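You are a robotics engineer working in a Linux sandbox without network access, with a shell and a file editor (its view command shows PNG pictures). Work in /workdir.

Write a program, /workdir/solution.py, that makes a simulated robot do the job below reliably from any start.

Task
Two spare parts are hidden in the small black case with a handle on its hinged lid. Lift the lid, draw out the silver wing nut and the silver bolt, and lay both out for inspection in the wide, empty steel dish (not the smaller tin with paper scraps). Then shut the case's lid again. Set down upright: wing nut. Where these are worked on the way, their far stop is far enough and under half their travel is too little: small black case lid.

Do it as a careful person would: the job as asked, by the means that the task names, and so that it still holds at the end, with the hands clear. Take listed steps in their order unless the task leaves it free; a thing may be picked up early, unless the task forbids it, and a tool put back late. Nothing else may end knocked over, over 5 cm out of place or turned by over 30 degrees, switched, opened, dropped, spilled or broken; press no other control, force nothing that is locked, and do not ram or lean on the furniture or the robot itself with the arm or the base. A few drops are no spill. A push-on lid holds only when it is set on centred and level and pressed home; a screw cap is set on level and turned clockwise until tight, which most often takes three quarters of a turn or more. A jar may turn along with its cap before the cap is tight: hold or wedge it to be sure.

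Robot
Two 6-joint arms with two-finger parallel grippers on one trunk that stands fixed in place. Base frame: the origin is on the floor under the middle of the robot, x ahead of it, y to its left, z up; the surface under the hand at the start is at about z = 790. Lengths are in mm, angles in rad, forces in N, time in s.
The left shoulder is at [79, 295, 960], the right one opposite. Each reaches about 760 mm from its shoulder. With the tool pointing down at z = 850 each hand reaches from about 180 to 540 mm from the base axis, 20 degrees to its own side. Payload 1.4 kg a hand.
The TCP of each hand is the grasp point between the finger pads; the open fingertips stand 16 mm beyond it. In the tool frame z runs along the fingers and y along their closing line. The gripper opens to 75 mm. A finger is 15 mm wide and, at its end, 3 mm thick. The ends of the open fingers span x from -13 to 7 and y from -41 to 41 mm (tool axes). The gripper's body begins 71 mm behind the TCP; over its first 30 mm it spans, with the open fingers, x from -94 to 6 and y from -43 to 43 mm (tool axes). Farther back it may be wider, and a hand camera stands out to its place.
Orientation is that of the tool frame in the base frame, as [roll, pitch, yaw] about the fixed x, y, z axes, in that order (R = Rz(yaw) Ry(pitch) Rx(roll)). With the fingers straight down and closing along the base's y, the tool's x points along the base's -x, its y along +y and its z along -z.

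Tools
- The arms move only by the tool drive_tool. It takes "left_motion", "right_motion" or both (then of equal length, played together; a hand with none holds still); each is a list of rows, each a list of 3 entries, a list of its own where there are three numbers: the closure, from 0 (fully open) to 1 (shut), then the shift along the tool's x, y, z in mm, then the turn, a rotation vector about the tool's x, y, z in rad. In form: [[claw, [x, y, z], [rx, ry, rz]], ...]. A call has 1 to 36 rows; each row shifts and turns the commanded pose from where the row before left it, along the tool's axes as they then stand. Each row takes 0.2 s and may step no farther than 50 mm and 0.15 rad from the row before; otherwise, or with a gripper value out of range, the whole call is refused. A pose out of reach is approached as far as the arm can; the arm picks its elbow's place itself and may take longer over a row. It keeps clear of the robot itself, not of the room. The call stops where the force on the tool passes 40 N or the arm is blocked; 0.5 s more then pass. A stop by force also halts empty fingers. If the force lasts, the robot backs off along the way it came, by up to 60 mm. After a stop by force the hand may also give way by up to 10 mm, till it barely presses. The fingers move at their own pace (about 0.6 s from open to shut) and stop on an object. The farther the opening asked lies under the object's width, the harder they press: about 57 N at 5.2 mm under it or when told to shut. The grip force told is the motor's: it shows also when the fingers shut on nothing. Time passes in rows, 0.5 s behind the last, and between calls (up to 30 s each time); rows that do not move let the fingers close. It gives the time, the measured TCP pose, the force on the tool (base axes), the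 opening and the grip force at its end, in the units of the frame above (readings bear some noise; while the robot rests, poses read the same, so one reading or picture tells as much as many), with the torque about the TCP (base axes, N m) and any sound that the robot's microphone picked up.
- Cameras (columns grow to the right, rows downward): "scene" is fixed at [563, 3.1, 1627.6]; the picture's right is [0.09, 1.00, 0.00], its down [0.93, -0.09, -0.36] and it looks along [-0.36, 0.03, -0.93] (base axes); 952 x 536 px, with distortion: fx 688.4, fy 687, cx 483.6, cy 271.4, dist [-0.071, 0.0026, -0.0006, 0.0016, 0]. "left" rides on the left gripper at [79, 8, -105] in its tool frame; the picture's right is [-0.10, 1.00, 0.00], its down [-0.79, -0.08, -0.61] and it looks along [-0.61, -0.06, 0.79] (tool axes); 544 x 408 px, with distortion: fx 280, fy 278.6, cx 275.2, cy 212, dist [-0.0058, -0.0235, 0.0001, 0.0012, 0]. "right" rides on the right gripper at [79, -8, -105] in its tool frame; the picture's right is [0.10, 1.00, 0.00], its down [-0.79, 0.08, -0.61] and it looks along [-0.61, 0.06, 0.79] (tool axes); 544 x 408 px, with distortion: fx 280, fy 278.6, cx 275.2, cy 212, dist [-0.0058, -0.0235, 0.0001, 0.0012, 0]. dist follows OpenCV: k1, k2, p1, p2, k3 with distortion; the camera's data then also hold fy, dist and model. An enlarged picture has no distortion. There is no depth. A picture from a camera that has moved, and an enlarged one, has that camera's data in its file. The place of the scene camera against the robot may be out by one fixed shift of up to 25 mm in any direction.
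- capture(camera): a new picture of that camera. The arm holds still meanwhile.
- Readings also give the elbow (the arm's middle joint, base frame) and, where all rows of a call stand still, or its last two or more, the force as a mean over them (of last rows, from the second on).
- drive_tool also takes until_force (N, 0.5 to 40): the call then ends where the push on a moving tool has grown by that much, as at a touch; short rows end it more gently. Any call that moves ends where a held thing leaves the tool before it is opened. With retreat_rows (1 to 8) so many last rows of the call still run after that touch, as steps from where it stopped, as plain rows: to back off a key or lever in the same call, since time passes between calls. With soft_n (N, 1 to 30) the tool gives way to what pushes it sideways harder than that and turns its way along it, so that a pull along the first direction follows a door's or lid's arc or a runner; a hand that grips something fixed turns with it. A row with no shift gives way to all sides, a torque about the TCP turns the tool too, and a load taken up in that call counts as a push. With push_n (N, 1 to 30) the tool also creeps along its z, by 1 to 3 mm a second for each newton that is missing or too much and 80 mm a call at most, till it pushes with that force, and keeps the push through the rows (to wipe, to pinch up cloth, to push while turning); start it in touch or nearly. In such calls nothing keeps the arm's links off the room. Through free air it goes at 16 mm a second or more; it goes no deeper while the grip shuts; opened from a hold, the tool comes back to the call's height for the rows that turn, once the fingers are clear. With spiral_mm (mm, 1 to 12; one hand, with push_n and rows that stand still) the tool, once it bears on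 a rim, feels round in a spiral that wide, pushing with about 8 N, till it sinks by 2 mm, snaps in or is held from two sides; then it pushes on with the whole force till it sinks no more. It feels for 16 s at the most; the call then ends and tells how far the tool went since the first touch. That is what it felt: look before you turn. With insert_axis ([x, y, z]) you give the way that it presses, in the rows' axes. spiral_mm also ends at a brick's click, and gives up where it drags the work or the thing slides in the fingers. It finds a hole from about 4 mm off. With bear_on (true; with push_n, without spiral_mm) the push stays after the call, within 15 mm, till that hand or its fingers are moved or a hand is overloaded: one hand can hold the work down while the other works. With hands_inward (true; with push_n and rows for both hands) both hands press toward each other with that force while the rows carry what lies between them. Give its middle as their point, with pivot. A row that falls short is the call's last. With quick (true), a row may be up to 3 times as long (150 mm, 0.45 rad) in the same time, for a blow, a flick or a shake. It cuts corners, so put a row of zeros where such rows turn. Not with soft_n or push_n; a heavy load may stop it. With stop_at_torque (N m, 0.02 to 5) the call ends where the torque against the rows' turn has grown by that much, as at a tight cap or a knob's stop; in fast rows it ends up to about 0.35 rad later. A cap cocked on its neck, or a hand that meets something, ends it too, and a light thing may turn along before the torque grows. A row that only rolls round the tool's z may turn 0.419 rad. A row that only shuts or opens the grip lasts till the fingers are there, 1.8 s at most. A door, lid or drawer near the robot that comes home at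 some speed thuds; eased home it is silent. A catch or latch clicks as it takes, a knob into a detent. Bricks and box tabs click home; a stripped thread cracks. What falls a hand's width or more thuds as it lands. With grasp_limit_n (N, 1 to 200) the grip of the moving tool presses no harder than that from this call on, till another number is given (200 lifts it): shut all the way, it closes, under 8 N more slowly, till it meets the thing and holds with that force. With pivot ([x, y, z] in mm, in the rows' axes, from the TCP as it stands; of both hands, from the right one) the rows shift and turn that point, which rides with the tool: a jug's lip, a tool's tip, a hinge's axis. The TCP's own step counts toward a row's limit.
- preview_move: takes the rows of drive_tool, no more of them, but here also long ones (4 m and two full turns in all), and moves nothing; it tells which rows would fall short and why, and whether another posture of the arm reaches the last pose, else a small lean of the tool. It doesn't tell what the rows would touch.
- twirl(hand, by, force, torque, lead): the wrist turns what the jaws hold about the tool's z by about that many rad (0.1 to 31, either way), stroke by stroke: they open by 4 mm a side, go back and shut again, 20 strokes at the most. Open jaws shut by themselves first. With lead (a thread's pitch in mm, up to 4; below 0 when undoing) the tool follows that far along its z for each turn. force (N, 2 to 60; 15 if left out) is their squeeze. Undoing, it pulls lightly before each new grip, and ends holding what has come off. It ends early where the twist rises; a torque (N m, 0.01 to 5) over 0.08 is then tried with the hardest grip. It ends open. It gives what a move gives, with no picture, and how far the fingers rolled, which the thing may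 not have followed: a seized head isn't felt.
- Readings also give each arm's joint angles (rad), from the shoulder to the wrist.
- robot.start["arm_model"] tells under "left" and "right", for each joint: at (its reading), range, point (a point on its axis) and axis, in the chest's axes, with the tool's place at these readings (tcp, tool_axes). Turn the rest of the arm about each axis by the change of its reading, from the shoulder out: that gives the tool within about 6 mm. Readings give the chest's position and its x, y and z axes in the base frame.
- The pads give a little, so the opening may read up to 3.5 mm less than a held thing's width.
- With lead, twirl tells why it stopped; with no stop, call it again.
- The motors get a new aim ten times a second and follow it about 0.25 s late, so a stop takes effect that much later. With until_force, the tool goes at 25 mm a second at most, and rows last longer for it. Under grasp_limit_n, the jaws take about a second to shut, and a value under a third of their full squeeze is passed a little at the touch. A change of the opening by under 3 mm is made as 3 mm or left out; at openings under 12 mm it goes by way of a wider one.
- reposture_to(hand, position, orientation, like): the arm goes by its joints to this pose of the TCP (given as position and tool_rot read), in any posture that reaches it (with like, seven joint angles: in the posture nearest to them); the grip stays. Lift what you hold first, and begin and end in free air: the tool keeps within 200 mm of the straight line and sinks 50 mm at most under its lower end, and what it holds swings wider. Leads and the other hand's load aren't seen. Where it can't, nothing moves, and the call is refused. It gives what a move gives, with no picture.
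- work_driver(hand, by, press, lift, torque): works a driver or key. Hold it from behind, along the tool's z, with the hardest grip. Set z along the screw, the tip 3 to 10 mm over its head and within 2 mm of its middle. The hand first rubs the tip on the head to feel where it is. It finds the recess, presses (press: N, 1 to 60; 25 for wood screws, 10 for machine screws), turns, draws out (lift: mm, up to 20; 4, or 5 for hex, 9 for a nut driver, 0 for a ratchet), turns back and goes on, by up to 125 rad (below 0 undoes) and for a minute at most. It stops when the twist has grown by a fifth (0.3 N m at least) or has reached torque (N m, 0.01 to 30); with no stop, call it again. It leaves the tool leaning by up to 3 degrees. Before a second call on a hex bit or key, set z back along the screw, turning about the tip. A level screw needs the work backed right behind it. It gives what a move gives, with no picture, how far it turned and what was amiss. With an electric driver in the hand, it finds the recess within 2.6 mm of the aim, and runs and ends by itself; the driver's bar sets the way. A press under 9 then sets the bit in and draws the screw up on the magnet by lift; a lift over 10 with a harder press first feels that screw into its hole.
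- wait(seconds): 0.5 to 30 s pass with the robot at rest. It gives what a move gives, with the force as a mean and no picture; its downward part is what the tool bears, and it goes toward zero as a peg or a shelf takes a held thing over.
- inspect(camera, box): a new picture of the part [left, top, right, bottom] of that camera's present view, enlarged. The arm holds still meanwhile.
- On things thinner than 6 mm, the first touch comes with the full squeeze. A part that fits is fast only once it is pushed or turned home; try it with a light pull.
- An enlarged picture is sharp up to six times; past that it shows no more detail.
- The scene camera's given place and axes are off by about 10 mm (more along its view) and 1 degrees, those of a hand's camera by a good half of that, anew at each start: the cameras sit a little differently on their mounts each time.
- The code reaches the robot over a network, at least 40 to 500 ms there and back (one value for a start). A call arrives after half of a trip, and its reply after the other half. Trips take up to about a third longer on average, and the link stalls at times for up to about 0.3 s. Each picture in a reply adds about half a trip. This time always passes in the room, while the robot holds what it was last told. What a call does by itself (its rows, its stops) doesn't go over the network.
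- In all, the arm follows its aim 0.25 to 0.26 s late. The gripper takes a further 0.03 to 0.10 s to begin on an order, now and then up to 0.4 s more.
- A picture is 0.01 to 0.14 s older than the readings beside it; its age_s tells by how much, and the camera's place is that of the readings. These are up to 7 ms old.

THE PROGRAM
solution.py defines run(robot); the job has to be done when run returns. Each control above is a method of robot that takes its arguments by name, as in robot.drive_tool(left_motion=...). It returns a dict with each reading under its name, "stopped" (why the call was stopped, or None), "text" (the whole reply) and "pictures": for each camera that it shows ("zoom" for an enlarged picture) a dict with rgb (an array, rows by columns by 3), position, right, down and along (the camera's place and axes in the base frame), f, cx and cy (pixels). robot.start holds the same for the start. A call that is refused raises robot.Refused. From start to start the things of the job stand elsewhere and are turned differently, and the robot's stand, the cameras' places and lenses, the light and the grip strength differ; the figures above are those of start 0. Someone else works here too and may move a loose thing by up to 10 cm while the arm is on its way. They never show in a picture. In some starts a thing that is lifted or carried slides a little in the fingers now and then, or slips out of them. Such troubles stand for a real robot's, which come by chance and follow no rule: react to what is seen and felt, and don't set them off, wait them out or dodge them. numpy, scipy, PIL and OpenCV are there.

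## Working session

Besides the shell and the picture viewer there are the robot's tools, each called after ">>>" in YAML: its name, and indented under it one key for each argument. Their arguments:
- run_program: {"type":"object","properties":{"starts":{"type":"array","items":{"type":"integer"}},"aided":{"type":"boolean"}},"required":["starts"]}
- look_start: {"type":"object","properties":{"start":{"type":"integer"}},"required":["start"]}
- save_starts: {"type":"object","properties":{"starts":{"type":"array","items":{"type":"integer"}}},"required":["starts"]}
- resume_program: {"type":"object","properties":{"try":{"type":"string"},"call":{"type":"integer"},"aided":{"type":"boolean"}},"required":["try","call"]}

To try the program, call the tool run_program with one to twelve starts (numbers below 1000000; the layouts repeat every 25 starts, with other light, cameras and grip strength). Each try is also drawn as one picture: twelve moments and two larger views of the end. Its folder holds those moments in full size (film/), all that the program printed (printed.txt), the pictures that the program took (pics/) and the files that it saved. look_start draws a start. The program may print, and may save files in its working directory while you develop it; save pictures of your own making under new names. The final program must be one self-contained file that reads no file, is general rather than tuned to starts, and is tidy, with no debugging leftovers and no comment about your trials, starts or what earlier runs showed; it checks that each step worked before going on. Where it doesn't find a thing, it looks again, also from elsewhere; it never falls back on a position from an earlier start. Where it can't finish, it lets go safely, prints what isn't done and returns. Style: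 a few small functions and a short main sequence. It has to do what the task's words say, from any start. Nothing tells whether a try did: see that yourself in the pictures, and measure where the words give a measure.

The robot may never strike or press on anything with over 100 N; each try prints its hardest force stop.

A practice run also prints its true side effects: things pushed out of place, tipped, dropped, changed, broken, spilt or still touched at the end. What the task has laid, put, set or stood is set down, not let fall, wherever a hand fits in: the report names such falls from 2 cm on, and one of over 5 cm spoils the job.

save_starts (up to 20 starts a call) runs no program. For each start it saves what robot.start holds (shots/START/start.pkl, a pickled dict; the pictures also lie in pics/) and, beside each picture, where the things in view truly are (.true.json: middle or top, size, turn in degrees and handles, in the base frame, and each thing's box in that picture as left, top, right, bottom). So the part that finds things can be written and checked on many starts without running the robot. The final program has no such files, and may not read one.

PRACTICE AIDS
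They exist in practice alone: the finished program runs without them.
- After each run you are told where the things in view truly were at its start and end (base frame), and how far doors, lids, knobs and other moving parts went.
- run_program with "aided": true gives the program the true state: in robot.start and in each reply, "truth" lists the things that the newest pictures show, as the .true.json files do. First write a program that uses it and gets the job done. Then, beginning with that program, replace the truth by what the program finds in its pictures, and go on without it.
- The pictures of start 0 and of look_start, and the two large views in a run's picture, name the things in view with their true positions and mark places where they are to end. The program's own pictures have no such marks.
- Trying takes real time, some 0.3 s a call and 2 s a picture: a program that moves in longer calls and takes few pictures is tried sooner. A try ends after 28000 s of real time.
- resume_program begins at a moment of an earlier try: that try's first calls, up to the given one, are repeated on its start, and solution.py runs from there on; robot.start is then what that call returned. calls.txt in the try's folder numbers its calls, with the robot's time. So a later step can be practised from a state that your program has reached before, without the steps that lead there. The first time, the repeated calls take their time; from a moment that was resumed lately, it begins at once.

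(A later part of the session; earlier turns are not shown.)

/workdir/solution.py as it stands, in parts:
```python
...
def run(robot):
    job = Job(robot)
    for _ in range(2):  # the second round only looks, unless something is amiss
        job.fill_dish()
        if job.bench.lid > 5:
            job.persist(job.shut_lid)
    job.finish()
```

>>> run_program:
  starts: [130000,241001,352002,463003,574004,685005,796006,807007,918009,29010,140011,251013]

```text
start 130000: the program ran to its end; ended at 188 s after 140 calls; force stops 0; side effects: none; picture: runs/051_start130000/film.png
truly, at the start (base frame, mm): small black case lid middle [401.0, 100.0, 835.0], turned to -0.0 degrees (shut 0.0, open 100.0); screw dish top [397.0, -94.0, 804.0], turned -150.0 degrees; steel parts dish middle [397.0, -94.0, 811.0], turned -150.0 degrees; small black case middle [400.0, 100.0, 808.0], turned -90.0 degrees; short white plate middle [565.0, 330.0, 795.0], turned 1.0 degrees; batch card middle [565.0, 40.0, 791.0], turned -87.0 degrees; liner paper wad middle [560.0, -241.0, 801.0]; scrap tin middle [580.0, -250.0, 820.0], turned -90.0 degrees; liner paper wad middle [578.0, -270.0, 803.0]; liner paper wad middle [599.0, -243.0, 799.0]
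truly, at the end (base frame, mm): small black case lid middle [402.0, 100.0, 835.0], turned to -0.0 degrees (shut 0.0, open 100.0); wing nut middle [376.0, -76.0, 814.0], turned -59.0 degrees; screw dish top [397.0, -94.0, 804.0], turned -150.0 degrees; bolt middle [410.0, -77.0, 813.0], turned -60.0 degrees; small black case middle [401.0, 100.0, 808.0], turned -89.0 degrees; short white plate middle [565.0, 330.0, 795.0], turned 1.0 degrees
truly, parts that move: small black case lid turns from 0 (shut) to 100 (open) degrees: -0 at the start, -0 to 100 on the way, -0 at the end; start button slides from 0 (shut) to 5 (open) mm: -0 at the start, -0 to -0 on the way, -0 at the end
Trouble: the bolt has been moved.
Done.

start 241001: the program ran to its end; ended at 274 s after 194 calls; force stops 0; side effects: none; picture: runs/051_start241001/film.png
truly, at the start (base frame, mm): small black case lid middle [451.0, 150.0, 835.0], turned to -0.0 degrees (shut 0.0, open 100.0); screw dish top [397.0, -190.0, 804.0], turned 152.0 degrees; small black case middle [450.0, 150.0, 808.0], turned -90.0 degrees; steel parts dish middle [397.0, -190.0, 811.0], turned 152.0 degrees; batch card middle [615.0, 90.0, 791.0], turned -87.0 degrees; short white plate middle [615.0, 380.0, 795.0], turned 1.0 degrees; liner paper wad middle [610.0, -191.0, 801.0]; scrap tin middle [630.0, -200.0, 820.0], turned -90.0 degrees
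truly, at the end (base frame, mm): small black case lid middle [459.0, 149.0, 835.0], turned to -0.0 degrees (shut 0.0, open 100.0); wing nut middle [390.0, -161.0, 814.0], turned -61.0 degrees; screw dish top [397.0, -190.0, 804.0], turned 152.0 degrees; bolt middle [393.0, -213.0, 813.0], turned 178.0 degrees; steel parts dish middle [397.0, -190.0, 811.0], turned 152.0 degrees; small black case middle [458.0, 149.0, 808.0], turned -90.0 degrees; short white plate middle [615.0, 380.0, 795.0], turned 1.0 degrees
truly, parts that move: small black case lid turns from 0 (shut) to 100 (open) degrees: -0 at the start, -0 to 100 on the way, -0 at the end; start button slides from 0 (shut) to 5 (open) mm: -0 at the start, -0 to -0 on the way, -0 at the end; stop button slides from 0 (shut) to 5 (open) mm: -0 at the start, -0 to -0 on the way, -0 at the end; jog button slides from 0 (shut) to 5 (open) mm: -0 at the start, -0 to -0 on the way, -0 at the end
Done.

start 352002: the program ran to its end; ended at 253 s after 179 calls; force stops 0; side effects: none; picture: runs/051_start352002/film.png
truly, at the start (base frame, mm): small black case lid middle [451.0, 150.0, 835.0], turned to -0.0 degrees (shut 0.0, open 100.0); screw dish top [410.0, -122.0, 804.0], turned -172.0 degrees; steel parts dish middle [410.0, -122.0, 811.0], turned -172.0 degrees; small black case middle [450.0, 150.0, 808.0], turned -90.0 degrees; batch card middle [615.0, 90.0, 791.0], turned -87.0 degrees; liner paper wad middle [610.0, -191.0, 801.0]; scrap tin middle [630.0, -200.0, 820.0], turned -90.0 degrees; short white plate middle [615.0, 380.0, 795.0], turned 1.0 degrees; liner paper wad middle [628.0, -220.0, 803.0]
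truly, at the end (base frame, mm): small black case lid middle [455.0, 149.0, 835.0], turned to -0.0 degrees (shut 0.0, open 100.0); wing nut middle [403.0, -104.0, 814.0], turned -38.0 degrees; screw dish top [410.0, -122.0, 804.0], turned -172.0 degrees; bolt middle [399.0, -145.0, 813.0], turned -4.0 degrees; steel parts dish middle [410.0, -122.0, 811.0], turned -172.0 degrees; small black case middle [455.0, 149.0, 808.0], turned -89.0 degrees
truly, parts that move: small black case lid turns from 0 (shut) to 100 (open) degrees: -0 at the start, -0 to 100 on the way, -0 at the end
Done.

start 463003: the program ran to its end; ended at 234 s after 171 calls; force stops 0; side effects: none; picture: runs/051_start463003/film.png
truly, at the start (base frame, mm): small black case lid middle [450.0, 100.0, 835.0], turned to -0.0 degrees (shut 0.0, open 100.0); screw dish top [415.0, -115.0, 804.0], turned 88.0 degrees; small black case middle [450.0, 100.0, 808.0], turned -90.0 degrees; steel parts dish middle [415.0, -115.0, 811.0], turned 88.0 degrees; short white plate middle [615.0, 330.0, 795.0], turned 1.0 degrees; batch card middle [615.0, 40.0, 791.0], turned -87.0 degrees
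truly, at the end (base frame, mm): small black case lid middle [458.0, 100.0, 835.0], turned to -0.0 degrees (shut 0.0, open 100.0); wing nut middle [411.0, -99.0, 814.0], turned -35.0 degrees; screw dish top [415.0, -115.0, 804.0], turned 88.0 degrees; bolt middle [425.0, -140.0, 810.0], turned 18.0 degrees; steel parts dish middle [415.0, -115.0, 811.0], turned 88.0 degrees
truly, parts that move: small black case lid turns from 0 (shut) to 100 (open) degrees: -0 at the start, -0 to 100 on the way, -0 at the end; start button slides from 0 (shut) to 5 (open) mm: -0 at the start, -0 to -0 on the way, -0 at the end
Trouble: the left arm was stopped: stopped in row 6 (left hand): the held thing left the tool; the commanded pose is now the measured one.
Done.

start 574004: the program ran to its end; ended at 241 s after 154 calls; force stops 0; side effects: none; picture: runs/051_start574004/film.png
truly, at the start (base frame, mm): small black case lid middle [401.0, 100.0, 835.0], turned to -0.0 degrees (shut 0.0, open 100.0); screw dish top [417.0, -208.0, 804.0], turned -84.0 degrees; small black case middle [400.0, 100.0, 808.0], turned -90.0 degrees; steel parts dish middle [417.0, -208.0, 811.0], turned -84.0 degrees; batch card middle [565.0, 40.0, 791.0], turned -87.0 degrees; short white plate middle [565.0, 330.0, 795.0], turned 1.0 degrees; liner paper wad middle [560.0, -241.0, 801.0]; scrap tin middle [580.0, -250.0, 820.0], turned -90.0 degrees; liner paper wad middle [578.0, -270.0, 803.0]; liner paper wad middle [599.0, -243.0, 799.0]
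truly, at the end (base frame, mm): small black case lid middle [404.0, 102.0, 835.0], turned to -0.0 degrees (shut 0.0, open 100.0); wing nut middle [419.0, -186.0, 814.0], turned -157.0 degrees; screw dish top [417.0, -208.0, 804.0], turned -84.0 degrees; bolt middle [421.0, -229.0, 813.0], turned -177.0 degrees; steel parts dish middle [417.0, -208.0, 811.0], turned -84.0 degrees; short white plate middle [565.0, 330.0, 795.0], turned 1.0 degrees; small black case middle [404.0, 102.0, 808.0], turned -90.0 degrees; liner paper wad middle [578.0, -270.0, 803.0]; liner paper wad middle [560.0, -241.0, 801.0]; scrap tin middle [580.0, -250.0, 820.0], turned -90.0 degrees
truly, parts that move: small black case lid turns from 0 (shut) to 100 (open) degrees: -0 at the start, -0 to 100 on the way, -0 at the end
Done.

start 685005: the program ran to its end; ended at 170 s after 132 calls; force stops 0; side effects: none; picture: runs/051_start685005/film.png
truly, at the start (base frame, mm): small black case lid middle [451.0, 100.0, 835.0], turned to -0.0 degrees (shut 0.0, open 100.0); screw dish top [395.0, -87.0, 804.0], turned 57.0 degrees; steel parts dish middle [395.0, -87.0, 811.0], turned 57.0 degrees; small black case middle [450.0, 100.0, 808.0], turned -90.0 degrees; batch card middle [615.0, 40.0, 791.0], turned -87.0 degrees; short white plate middle [615.0, 330.0, 795.0], turned 1.0 degrees; liner paper wad middle [610.0, -241.0, 801.0]; scrap tin middle [630.0, -250.0, 820.0], turned -90.0 degrees
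truly, at the end (base frame, mm): small black case lid middle [456.0, 99.0, 835.0], turned to -0.0 degrees (shut 0.0, open 100.0); wing nut middle [378.0, -65.0, 814.0], turned -61.0 degrees; screw dish top [395.0, -87.0, 804.0], turned 57.0 degrees; bolt middle [372.0, -107.0, 813.0], turned -40.0 degrees; steel parts dish middle [395.0, -87.0, 811.0], turned 57.0 degrees
truly, parts that move: small black case lid turns from 0 (shut) to 100 (open) degrees: -0 at the start, -0 to 100 on the way, -0 at the end
Done.

start 796006: the program ran to its end; ended at 342 s after 249 calls; force stops 0; side effects: none; picture: runs/051_start796006/film.png
truly, at the start (base frame, mm): small black case lid middle [451.0, 100.0, 835.0], turned to -0.0 degrees (shut 0.0, open 100.0); screw dish top [455.0, -247.0, 804.0], turned 173.0 degrees; small black case middle [450.0, 100.0, 808.0], turned -90.0 degrees; steel parts dish middle [455.0, -247.0, 811.0], turned 173.0 degrees; batch card middle [615.0, 40.0, 791.0], turned -87.0 degrees; liner paper wad middle [610.0, -241.0, 801.0]; short white plate middle [615.0, 330.0, 795.0], turned 1.0 degrees; scrap tin middle [630.0, -250.0, 820.0], turned -90.0 degrees
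truly, at the end (base frame, mm): small black case lid middle [454.0, 100.0, 835.0], turned to -0.0 degrees (shut 0.0, open 100.0); wing nut middle [456.0, -268.0, 814.0], turned 177.0 degrees; screw dish top [455.0, -247.0, 804.0], turned 173.0 degrees; bolt middle [435.0, -224.0, 813.0], turned -3.0 degrees; steel parts dish middle [455.0, -247.0, 811.0], turned 173.0 degrees
truly, parts that move: small black case lid turns from 0 (shut) to 100 (open) degrees: -0 at the start, -0 to 100 on the way, -0 at the end
Trouble: the bolt is not where it was.
Done.

start 807007: the program ran to its end; ended at 334 s after 206 calls; force stops 0; side effects: none; picture: runs/051_start807007/film.png
truly, at the start (base frame, mm): small black case lid middle [450.0, 100.0, 835.0], turned to -0.0 degrees (shut 0.0, open 100.0); screw dish top [435.0, -217.0, 804.0], turned -121.0 degrees; small black case middle [450.0, 100.0, 808.0], turned -90.0 degrees; steel parts dish middle [435.0, -217.0, 811.0], turned -121.0 degrees; liner paper wad middle [610.0, -240.0, 801.0]; batch card middle [615.0, 40.0, 791.0], turned -87.0 degrees; scrap tin middle [630.0, -250.0, 820.0], turned -90.0 degrees; liner paper wad middle [628.0, -270.0, 803.0]; short white plate middle [615.0, 330.0, 795.0], turned 1.0 degrees; liner paper wad middle [649.0, -243.0, 799.0]
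truly, at the end (base frame, mm): small black case lid middle [458.0, 99.0, 835.0], turned to -0.0 degrees (shut 0.0, open 100.0); wing nut middle [436.0, -239.0, 814.0], turned -179.0 degrees; screw dish top [435.0, -217.0, 804.0], turned -121.0 degrees; bolt middle [420.0, -193.0, 813.0], turned -160.0 degrees; steel parts dish middle [435.0, -217.0, 811.0], turned -121.0 degrees
truly, parts that move: small black case lid turns from 0 (shut) to 100 (open) degrees: -0 at the start, -0 to 100 on the way, -0 at the end; start button slides from 0 (shut) to 5 (open) mm: -0 at the start, -0 to -0 on the way, -0 at the end
Trouble: the bolt is not where it was.
Done.

start 918009: the program ran to its end; ended at 201 s after 138 calls; force stops 0; side effects: none; picture: runs/051_start918009/film.png
truly, at the start (base frame, mm): small black case lid middle [400.0, 100.0, 835.0], turned to -0.0 degrees (shut 0.0, open 100.0); screw dish top [361.0, -253.0, 804.0], turned 68.0 degrees; small black case middle [400.0, 100.0, 808.0], turned -90.0 degrees; steel parts dish middle [361.0, -253.0, 811.0], turned 68.0 degrees; batch card middle [565.0, 40.0, 791.0], turned -87.0 degrees; liner paper wad middle [560.0, -240.0, 801.0]; short white plate middle [565.0, 330.0, 795.0], turned 1.0 degrees; scrap tin middle [580.0, -250.0, 820.0], turned -90.0 degrees; liner paper wad middle [578.0, -270.0, 803.0]; liner paper wad middle [599.0, -243.0, 799.0]
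truly, at the end (base frame, mm): small black case lid middle [403.0, 100.0, 835.0], turned to -0.0 degrees (shut 0.0, open 100.0); wing nut middle [364.0, -276.0, 814.0], turned -176.0 degrees; screw dish top [361.0, -253.0, 804.0], turned 68.0 degrees; bolt middle [348.0, -230.0, 813.0], turned -176.0 degrees; steel parts dish middle [361.0, -253.0, 811.0], turned 68.0 degrees; short white plate middle [565.0, 330.0, 795.0], turned 1.0 degrees
truly, parts that move: small black case lid turns from 0 (shut) to 100 (open) degrees: -0 at the start, -0 to 100 on the way, -0 at the end
Done.

start 29010: the program ran to its end; ended at 205 s after 134 calls; force stops 0; side effects: none; picture: runs/051_start29010/film.png
truly, at the start (base frame, mm): small black case lid middle [401.0, 150.0, 835.0], turned to -0.0 degrees (shut 0.0, open 100.0); screw dish top [366.0, -109.0, 804.0], turned 158.0 degrees; steel parts dish middle [366.0, -109.0, 811.0], turned 158.0 degrees; small black case middle [400.0, 150.0, 808.0], turned -90.0 degrees; short white plate middle [565.0, 380.0, 795.0], turned 1.0 degrees; batch card middle [565.0, 90.0, 791.0], turned -87.0 degrees; scrap tin middle [580.0, -200.0, 820.0], turned -90.0 degrees; rubber stamp middle [710.0, 130.0, 829.0], turned -90.0 degrees
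truly, at the end (base frame, mm): small black case lid middle [405.0, 150.0, 835.0], turned to -0.0 degrees (shut 0.0, open 100.0); wing nut middle [349.0, -92.0, 814.0], turned -61.0 degrees; screw dish top [366.0, -109.0, 804.0], turned 158.0 degrees; bolt middle [379.0, -89.0, 813.0], turned -61.0 degrees; steel parts dish middle [366.0, -109.0, 811.0], turned 158.0 degrees; small black case middle [405.0, 150.0, 808.0], turned -89.0 degrees; short white plate middle [565.0, 380.0, 795.0], turned 1.0 degrees
truly, parts that move: small black case lid turns from 0 (shut) to 100 (open) degrees: -0 at the start, -0 to 100 on the way, -0 at the end; start button slides from 0 (shut) to 5 (open) mm: -0 at the start, -0 to -0 on the way, -0 at the end; stop button slides from 0 (shut) to 5 (open) mm: -0 at the start, -0 to -0 on the way, -0 at the end; jog button slides from 0 (shut) to 5 (open) mm: -0 at the start, -0 to -0 on the way, -0 at the end
Done.

start 140011: the program ran to its end; ended at 338 s after 253 calls; force stops 0; side effects: none; picture: runs/051_start140011/film.png
truly, at the start (base frame, mm): small black case lid middle [451.0, 100.0, 835.0], turned to -0.0 degrees (shut 0.0, open 100.0); screw dish top [414.0, -225.0, 804.0], turned 92.0 degrees; small black case middle [450.0, 100.0, 808.0], turned -90.0 degrees; steel parts dish middle [414.0, -225.0, 811.0], turned 92.0 degrees; batch card middle [615.0, 40.0, 791.0], turned -87.0 degrees; short white plate middle [615.0, 330.0, 795.0], turned 1.0 degrees; liner paper wad middle [610.0, -241.0, 801.0]
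truly, at the end (base frame, mm): small black case lid middle [461.0, 102.0, 835.0], turned to -0.0 degrees (shut 0.0, open 100.0); wing nut middle [414.0, -248.0, 814.0], turned -178.0 degrees; screw dish top [414.0, -225.0, 804.0], turned 92.0 degrees; bolt middle [406.0, -206.0, 810.0], turned -174.0 degrees; steel parts dish middle [414.0, -225.0, 811.0], turned 92.0 degrees
truly, parts that move: small black case lid turns from 0 (shut) to 100 (open) degrees: -0 at the start, -0 to 100 on the way, -0 at the end
Trouble: the left arm was stopped: stopped in row 6 (left hand): the held thing left the tool; the commanded pose is now the measured one.
Trouble: the right arm was stopped: stopped in row 5 (right hand): the held thing left the tool; the commanded pose is now the measured one.
Trouble: the bolt is not where it was set down.
Done.

start 251013: the program ran to its end; ended at 239 s after 180 calls; force stops 0; side effects: none; picture: runs/051_start251013/film.png
truly, at the start (base frame, mm): small black case lid middle [401.0, 150.0, 835.0], turned to -0.0 degrees (shut 0.0, open 100.0); screw dish top [400.0, -163.0, 804.0], turned -38.0 degrees; small black case middle [400.0, 150.0, 808.0], turned -90.0 degrees; steel parts dish middle [400.0, -163.0, 811.0], turned -38.0 degrees; batch card middle [565.0, 90.0, 791.0], turned -87.0 degrees; liner paper wad middle [560.0, -191.0, 801.0]; scrap tin middle [580.0, -200.0, 820.0], turned -90.0 degrees; liner paper wad middle [578.0, -220.0, 803.0]; liner paper wad middle [599.0, -193.0, 799.0]; short white plate middle [565.0, 380.0, 795.0], turned 1.0 degrees
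truly, at the end (base frame, mm): small black case lid middle [407.0, 150.0, 835.0], turned to -0.0 degrees (shut 0.0, open 100.0); wing nut middle [383.0, -149.0, 814.0], turned -60.0 degrees; screw dish top [400.0, -163.0, 804.0], turned -38.0 degrees; bolt middle [413.0, -184.0, 813.0], turned -159.0 degrees; small black case middle [407.0, 150.0, 808.0], turned -89.0 degrees; steel parts dish middle [400.0, -163.0, 811.0], turned -38.0 degrees; short white plate middle [565.0, 380.0, 795.0], turned 1.0 degrees
truly, parts that move: small black case lid turns from 0 (shut) to 100 (open) degrees: -0 at the start, -0 to 100 on the way, -0 at the end
Done.
```

```bash
cd /workdir && cmp solution.py runs/051_start140011/solution.py && echo same; python3 - <<'E'
import cv2,glob,numpy as np,os
def sheet(run,lo,hi):
    out=[]
    for x in sorted(glob.glob(f'/workdir/runs/{run}/pics/*zoom*.png')):
        n=int(os.path.basename(x)[:3])
        if lo<=n<=hi:
            im=cv2.resize(cv2.imread(x),(240,180)); im=(255*(im/255)**.75).astype(np.uint8); cv2.putText(im,f"{run[9:]} {n}",(4,16),0,.5,(0,255,255),1); out.append(im)
    return out
def save(ims,f,c=7):
    ims+= [np.zeros_like(ims[0])]*(-len(ims)%c); cv2.imwrite(f,np.vstack([np.hstack(ims[i:i+c]) for i in range(0,len(ims),c)]))
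save(sheet('051_start140011',70,260),'/workdir/dev/m.png')
ims=[]
for r in ('051_start463003','051_start130000','051_start796006','051_start807007'):
    s=sheet(r,28,150); ims+=[s[2]]+s[9:22]+[np.zeros_like(s[0])]*(13-len(s[9:22]))
save(ims,'/workdir/dev/m1.png')
E
```

```text
same
```

View /workdir/dev/m.png

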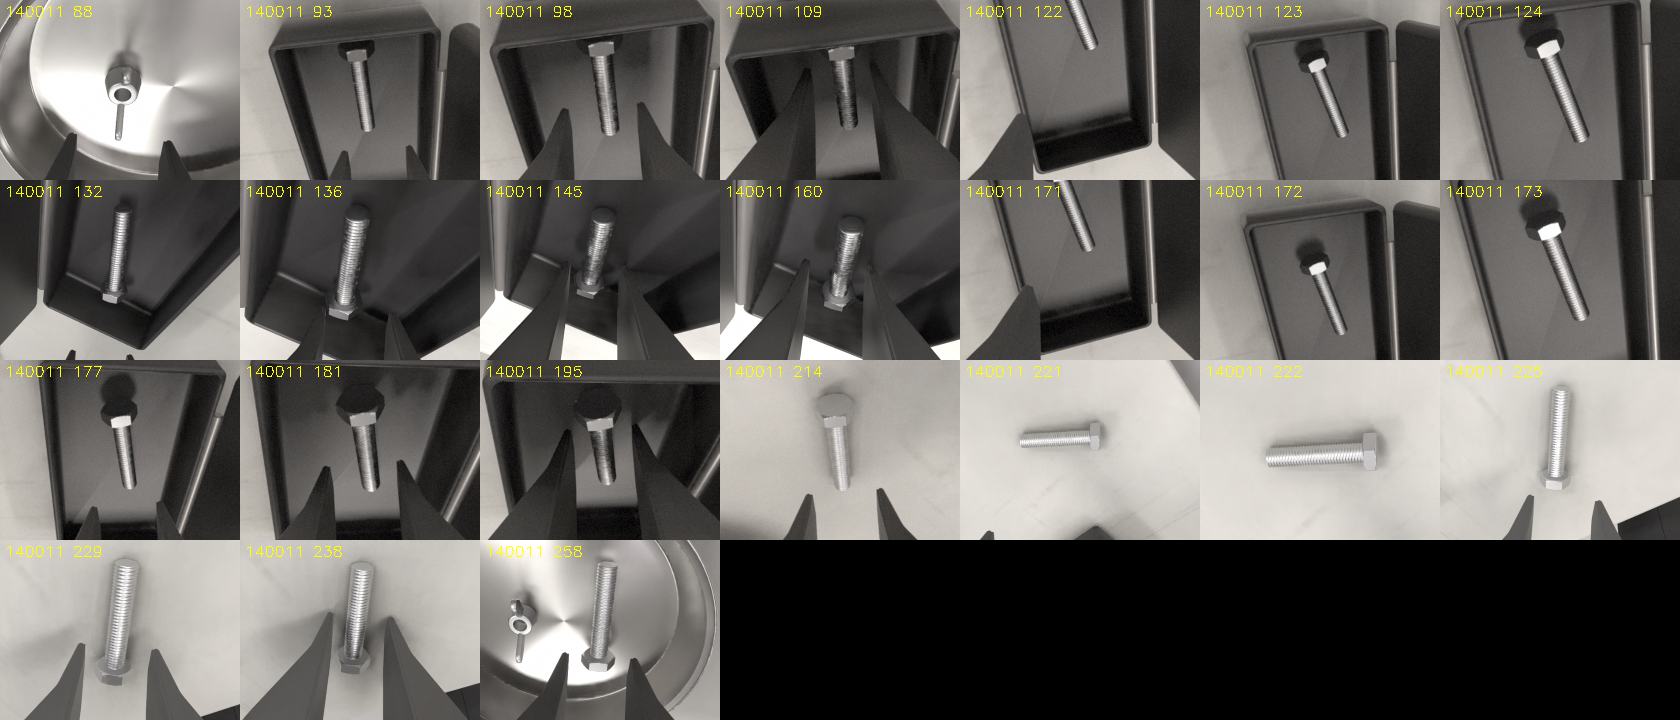

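View /workdir/dev/m1.png

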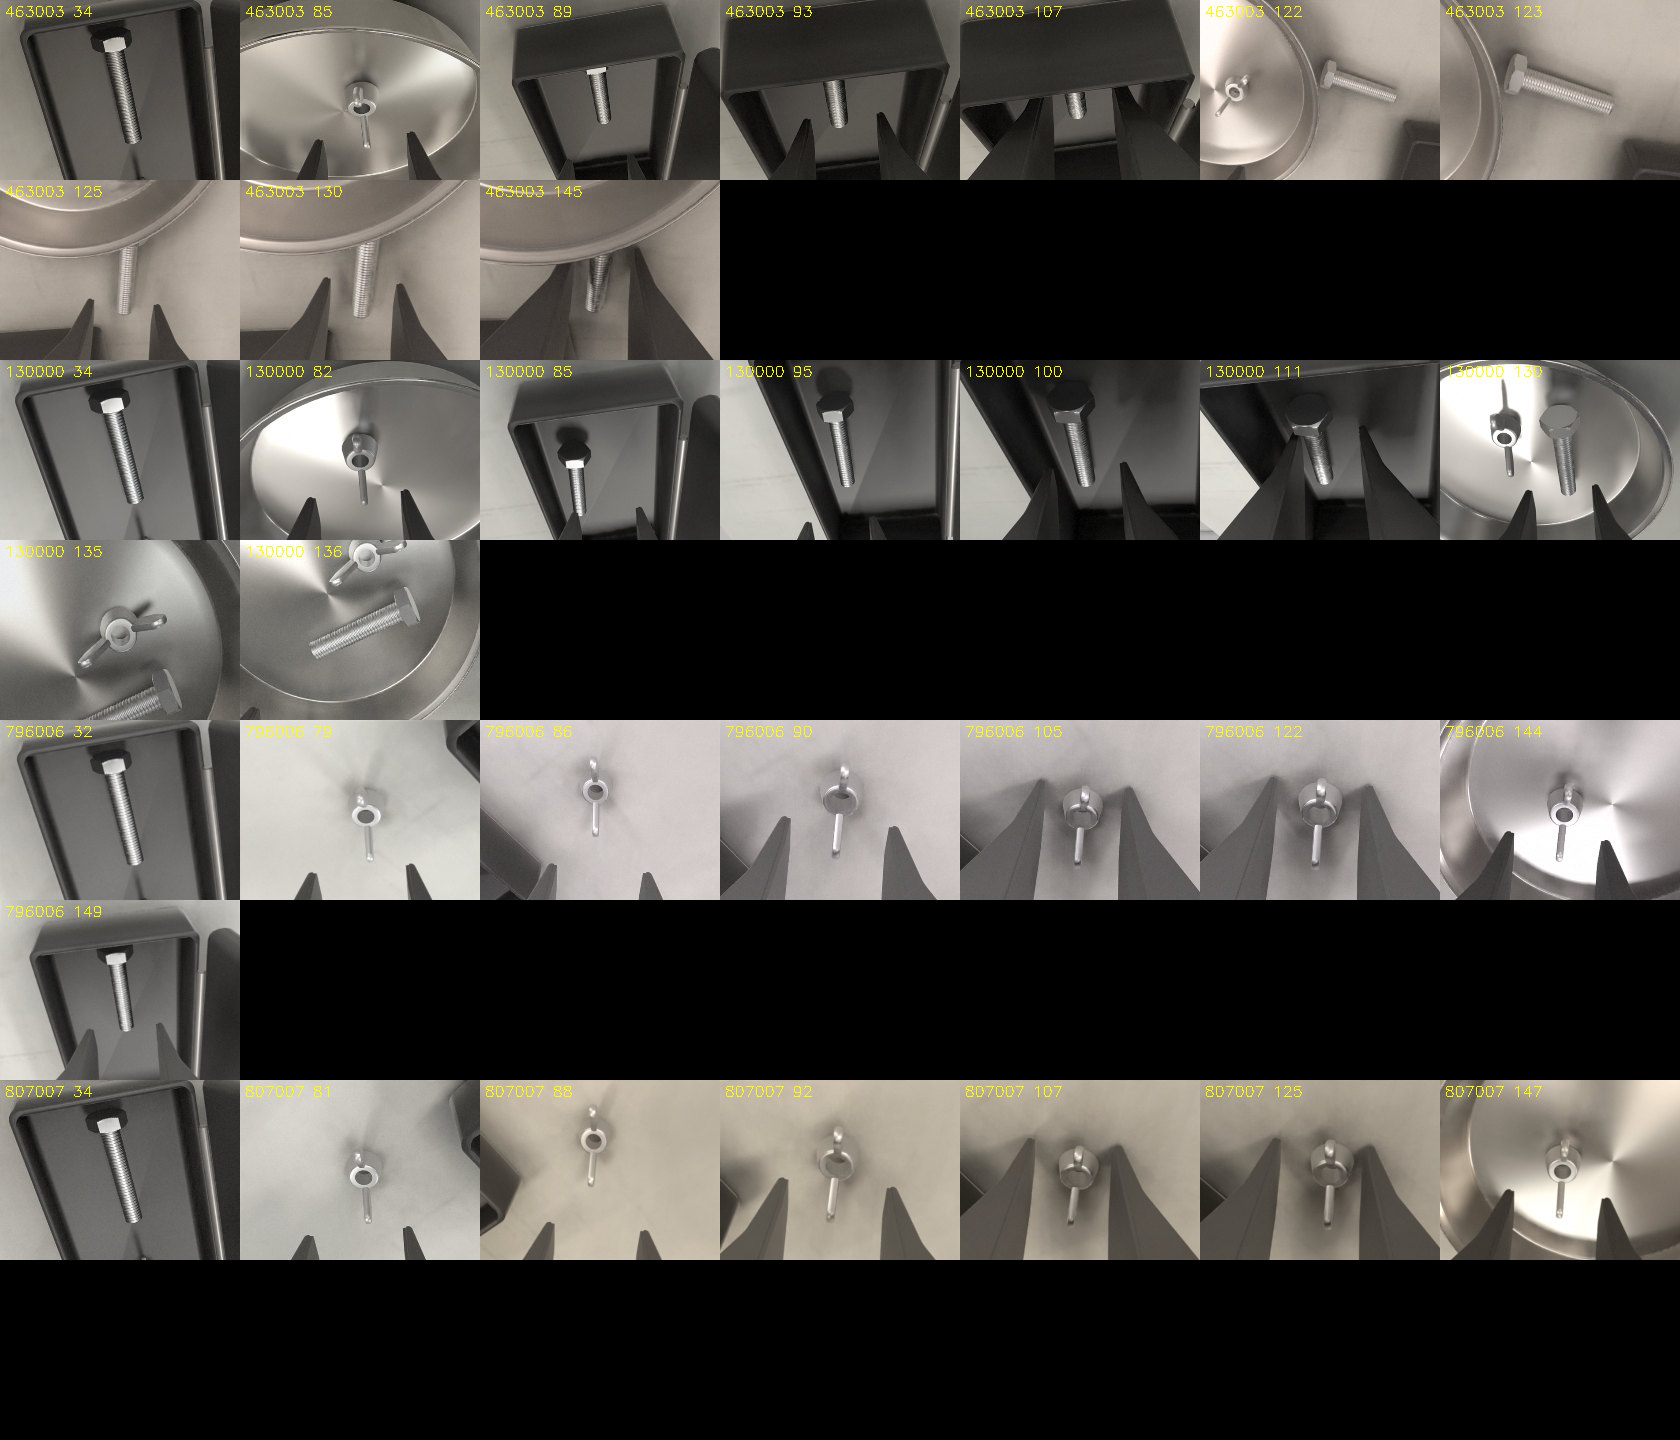

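```bash
cd /workdir; cmp solution.py solution_v1.py && echo same; wc -l solution.py; grep -n "open(\|pickle\|truth\|imwrite\|\.save(" solution.py | head; for s in 796006 807007; do d=$(ls -d runs/051_start$s); echo == $d; cat $d/printed.txt; ls $d/pics | grep png | tail -60 | tr '\n' ' '; echo; done
```

```text
same
1577 solution.py
== runs/051_start796006
Trouble: the bolt is not where it was.
Done.
000_left.png 000_right.png 000_scene.png 004_scene.png 007_left.png 009_left.png 016_left.png 022_left.png 029_left.png 030_zoom.png 031_zoom.png 032_zoom.png 034_zoom.png 035_zoom.png 036_zoom.png 039_left.png 040_zoom.png 044_zoom.png 057_zoom.png 079_zoom.png 083_right.png 086_zoom.png 090_zoom.png 105_zoom.png 122_zoom.png 128_right.png 144_zoom.png 148_left.png 149_zoom.png 153_zoom.png 165_zoom.png 179_zoom.png 199_zoom.png 203_zoom.png 206_scene.png 208_right.png 210_zoom.png 211_zoom.png 213_zoom.png 218_zoom.png 232_zoom.png 237_right.png 252_zoom.png 254_right.png 255_zoom.png 256_zoom.png 259_left.png 262_left.png 267_left.png 277_left.png 281_right.png 282_zoom.png 283_zoom.png 
== runs/051_start807007
Trouble: the bolt is not where it was.
Done.
000_left.png 000_right.png 000_scene.png 004_scene.png 007_left.png 009_left.png 012_left.png 018_left.png 025_left.png 031_left.png 032_zoom.png 033_zoom.png 034_zoom.png 036_zoom.png 037_zoom.png 038_zoom.png 041_left.png 042_zoom.png 047_zoom.png 060_zoom.png 081_zoom.png 085_right.png 088_zoom.png 092_zoom.png 107_zoom.png 125_zoom.png 132_right.png 147_zoom.png 151_left.png 152_zoom.png 156_scene.png 158_left.png 159_zoom.png 160_zoom.png 161_zoom.png 165_right.png 168_right.png 169_zoom.png 173_zoom.png 187_zoom.png 193_right.png 208_zoom.png 210_right.png 211_zoom.png 212_zoom.png 215_left.png 218_left.png 223_left.png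 233_left.png 237_right.png 238_zoom.png 239_zoom.png 
```

```bash
cd /workdir; cat > /tmp/mont.py <<'E'
import sys
from PIL import Image, ImageDraw
out=sys.argv[1]; d=sys.argv[2]; names=sys.argv[3:]
W,H=400,300; cols=4; rows=(len(names)+cols-1)//cols
M=Image.new('RGB',(W*cols,H*rows))
for i,n in enumerate(names):
    im=Image.open(f'{d}/pics/{n}.png').convert('RGB'); im.thumbnail((W,H))
    ImageDraw.Draw(im).text((4,4),n,fill=(255,0,0))
    M.paste(im,((i%cols)*W,(i//cols)*H))
M.save(out)
E
python3 /tmp/mont.py /tmp/a.png runs/051_start796006 039_left 040_zoom 148_left 149_zoom 153_zoom 165_zoom 179_zoom 199_zoom 203_zoom 206_scene 208_right 210_zoom 211_zoom 213_zoom 218_zoom 232_zoom
python3 /tmp/mont.py /tmp/b.png runs/051_start807007 041_left 042_zoom 151_left 152_zoom 156_scene 158_left 159_zoom 160_zoom 161_zoom 165_right 168_right 169_zoom
grep -n "is not where it was" solution.py; ls runs/051_start796006; sed -n 140,215p runs/051_start796006/calls.txt | cut -c1-160
```

```text
1156:            raise Trouble("the case is not where it was")
1166:            raise Trouble("the dish is not where it was")
1421:            raise Trouble(f"the {part.name} is not where it was")
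1464:            raise Trouble(f"the {part.name} is not where it was set down")
calls.txt
film
film.png
pics
printed.txt
solution.py
140 192.9 s inspect
141 194.6 s drive_tool
142 195.7 s drive_tool
143 196.6 s drive_tool
144 197.5 s drive_tool
145 198.4 s drive_tool
146 199.3 s drive_tool
147 200.2 s drive_tool
148 201.1 s drive_tool
149 202.0 s drive_tool
150 202.9 s drive_tool
151 203.8 s drive_tool
152 204.7 s drive_tool
153 204.9 s inspect
154 206.1 s drive_tool
155 207.1 s drive_tool
156 208.8 s drive_tool
157 213.5 s drive_tool
158 214.6 s drive_tool
159 215.7 s drive_tool
160 216.6 s drive_tool
161 217.5 s drive_tool
162 218.4 s drive_tool
163 219.3 s drive_tool
164 220.2 s drive_tool
165 221.1 s drive_tool
166 222.0 s drive_tool
167 222.9 s drive_tool
168 223.8 s drive_tool
169 224.9 s drive_tool
170 227.0 s drive_tool
171 227.1 s inspect
172 232.3 s drive_tool
173 236.0 s drive_tool
174 236.2 s inspect
175 238.0 s drive_tool
176 241.5 s drive_tool
177 241.7 s capture
178 247.1 s drive_tool
179 247.3 s capture
180 249.6 s drive_tool
181 249.7 s inspect
182 250.8 s inspect
183 254.1 s drive_tool
184 254.2 s inspect
185 255.4 s drive_tool
186 256.7 s drive_tool
187 257.8 s drive_tool
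188 258.0 s inspect
189 259.1 s drive_tool
190 260.0 s drive_tool
191 260.9 s drive_tool
192 261.8 s drive_tool
193 262.7 s drive_tool
194 263.6 s drive_tool
195 264.5 s drive_tool
196 265.4 s drive_tool
197 266.3 s drive_tool
198 267.2 s drive_tool
199 268.1 s drive_tool
200 269.0 s drive_tool
201 269.2 s inspect
202 270.3 s drive_tool
203 271.4 s drive_tool
204 273.3 s drive_tool
205 275.4 s drive_tool
206 275.6 s capture
207 276.6 s drive_tool
208 277.7 s drive_tool
209 278.6 s drive_tool
210 279.5 s drive_tool
211 280.4 s drive_tool
212 281.3 s drive_tool
213 282.2 s drive_tool
214 283.2 s drive_tool
215 284.1 s drive_tool
```

View /tmp/a.png

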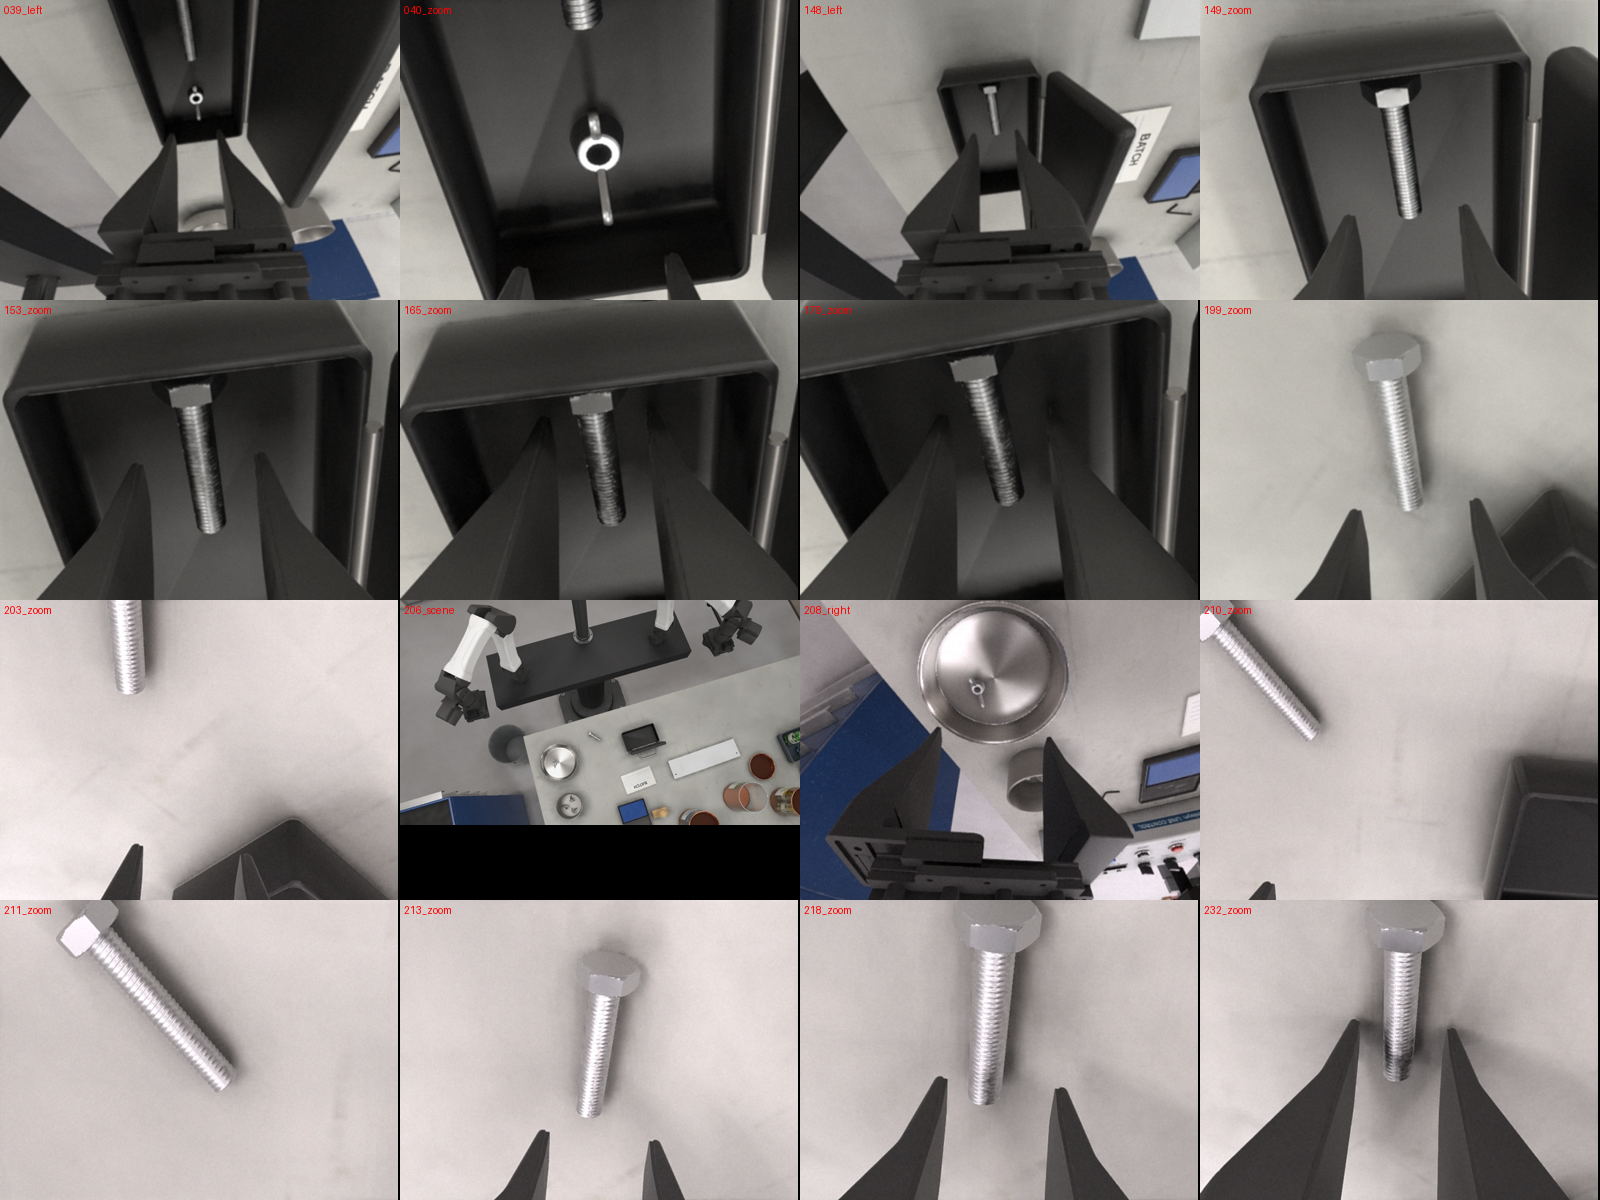

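View /tmp/b.png

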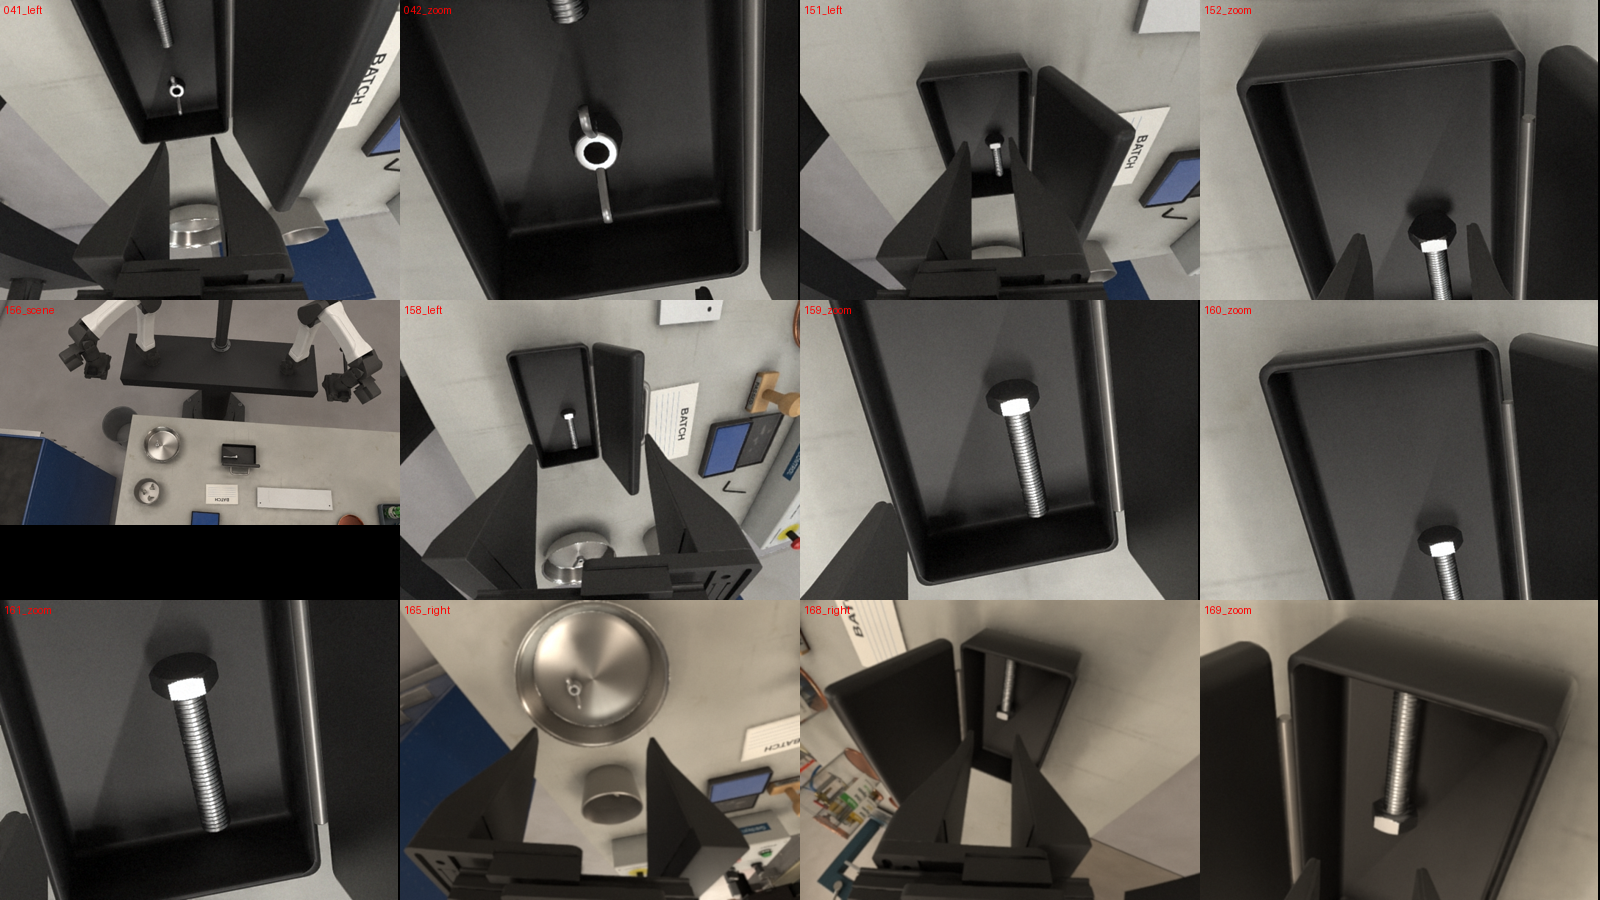

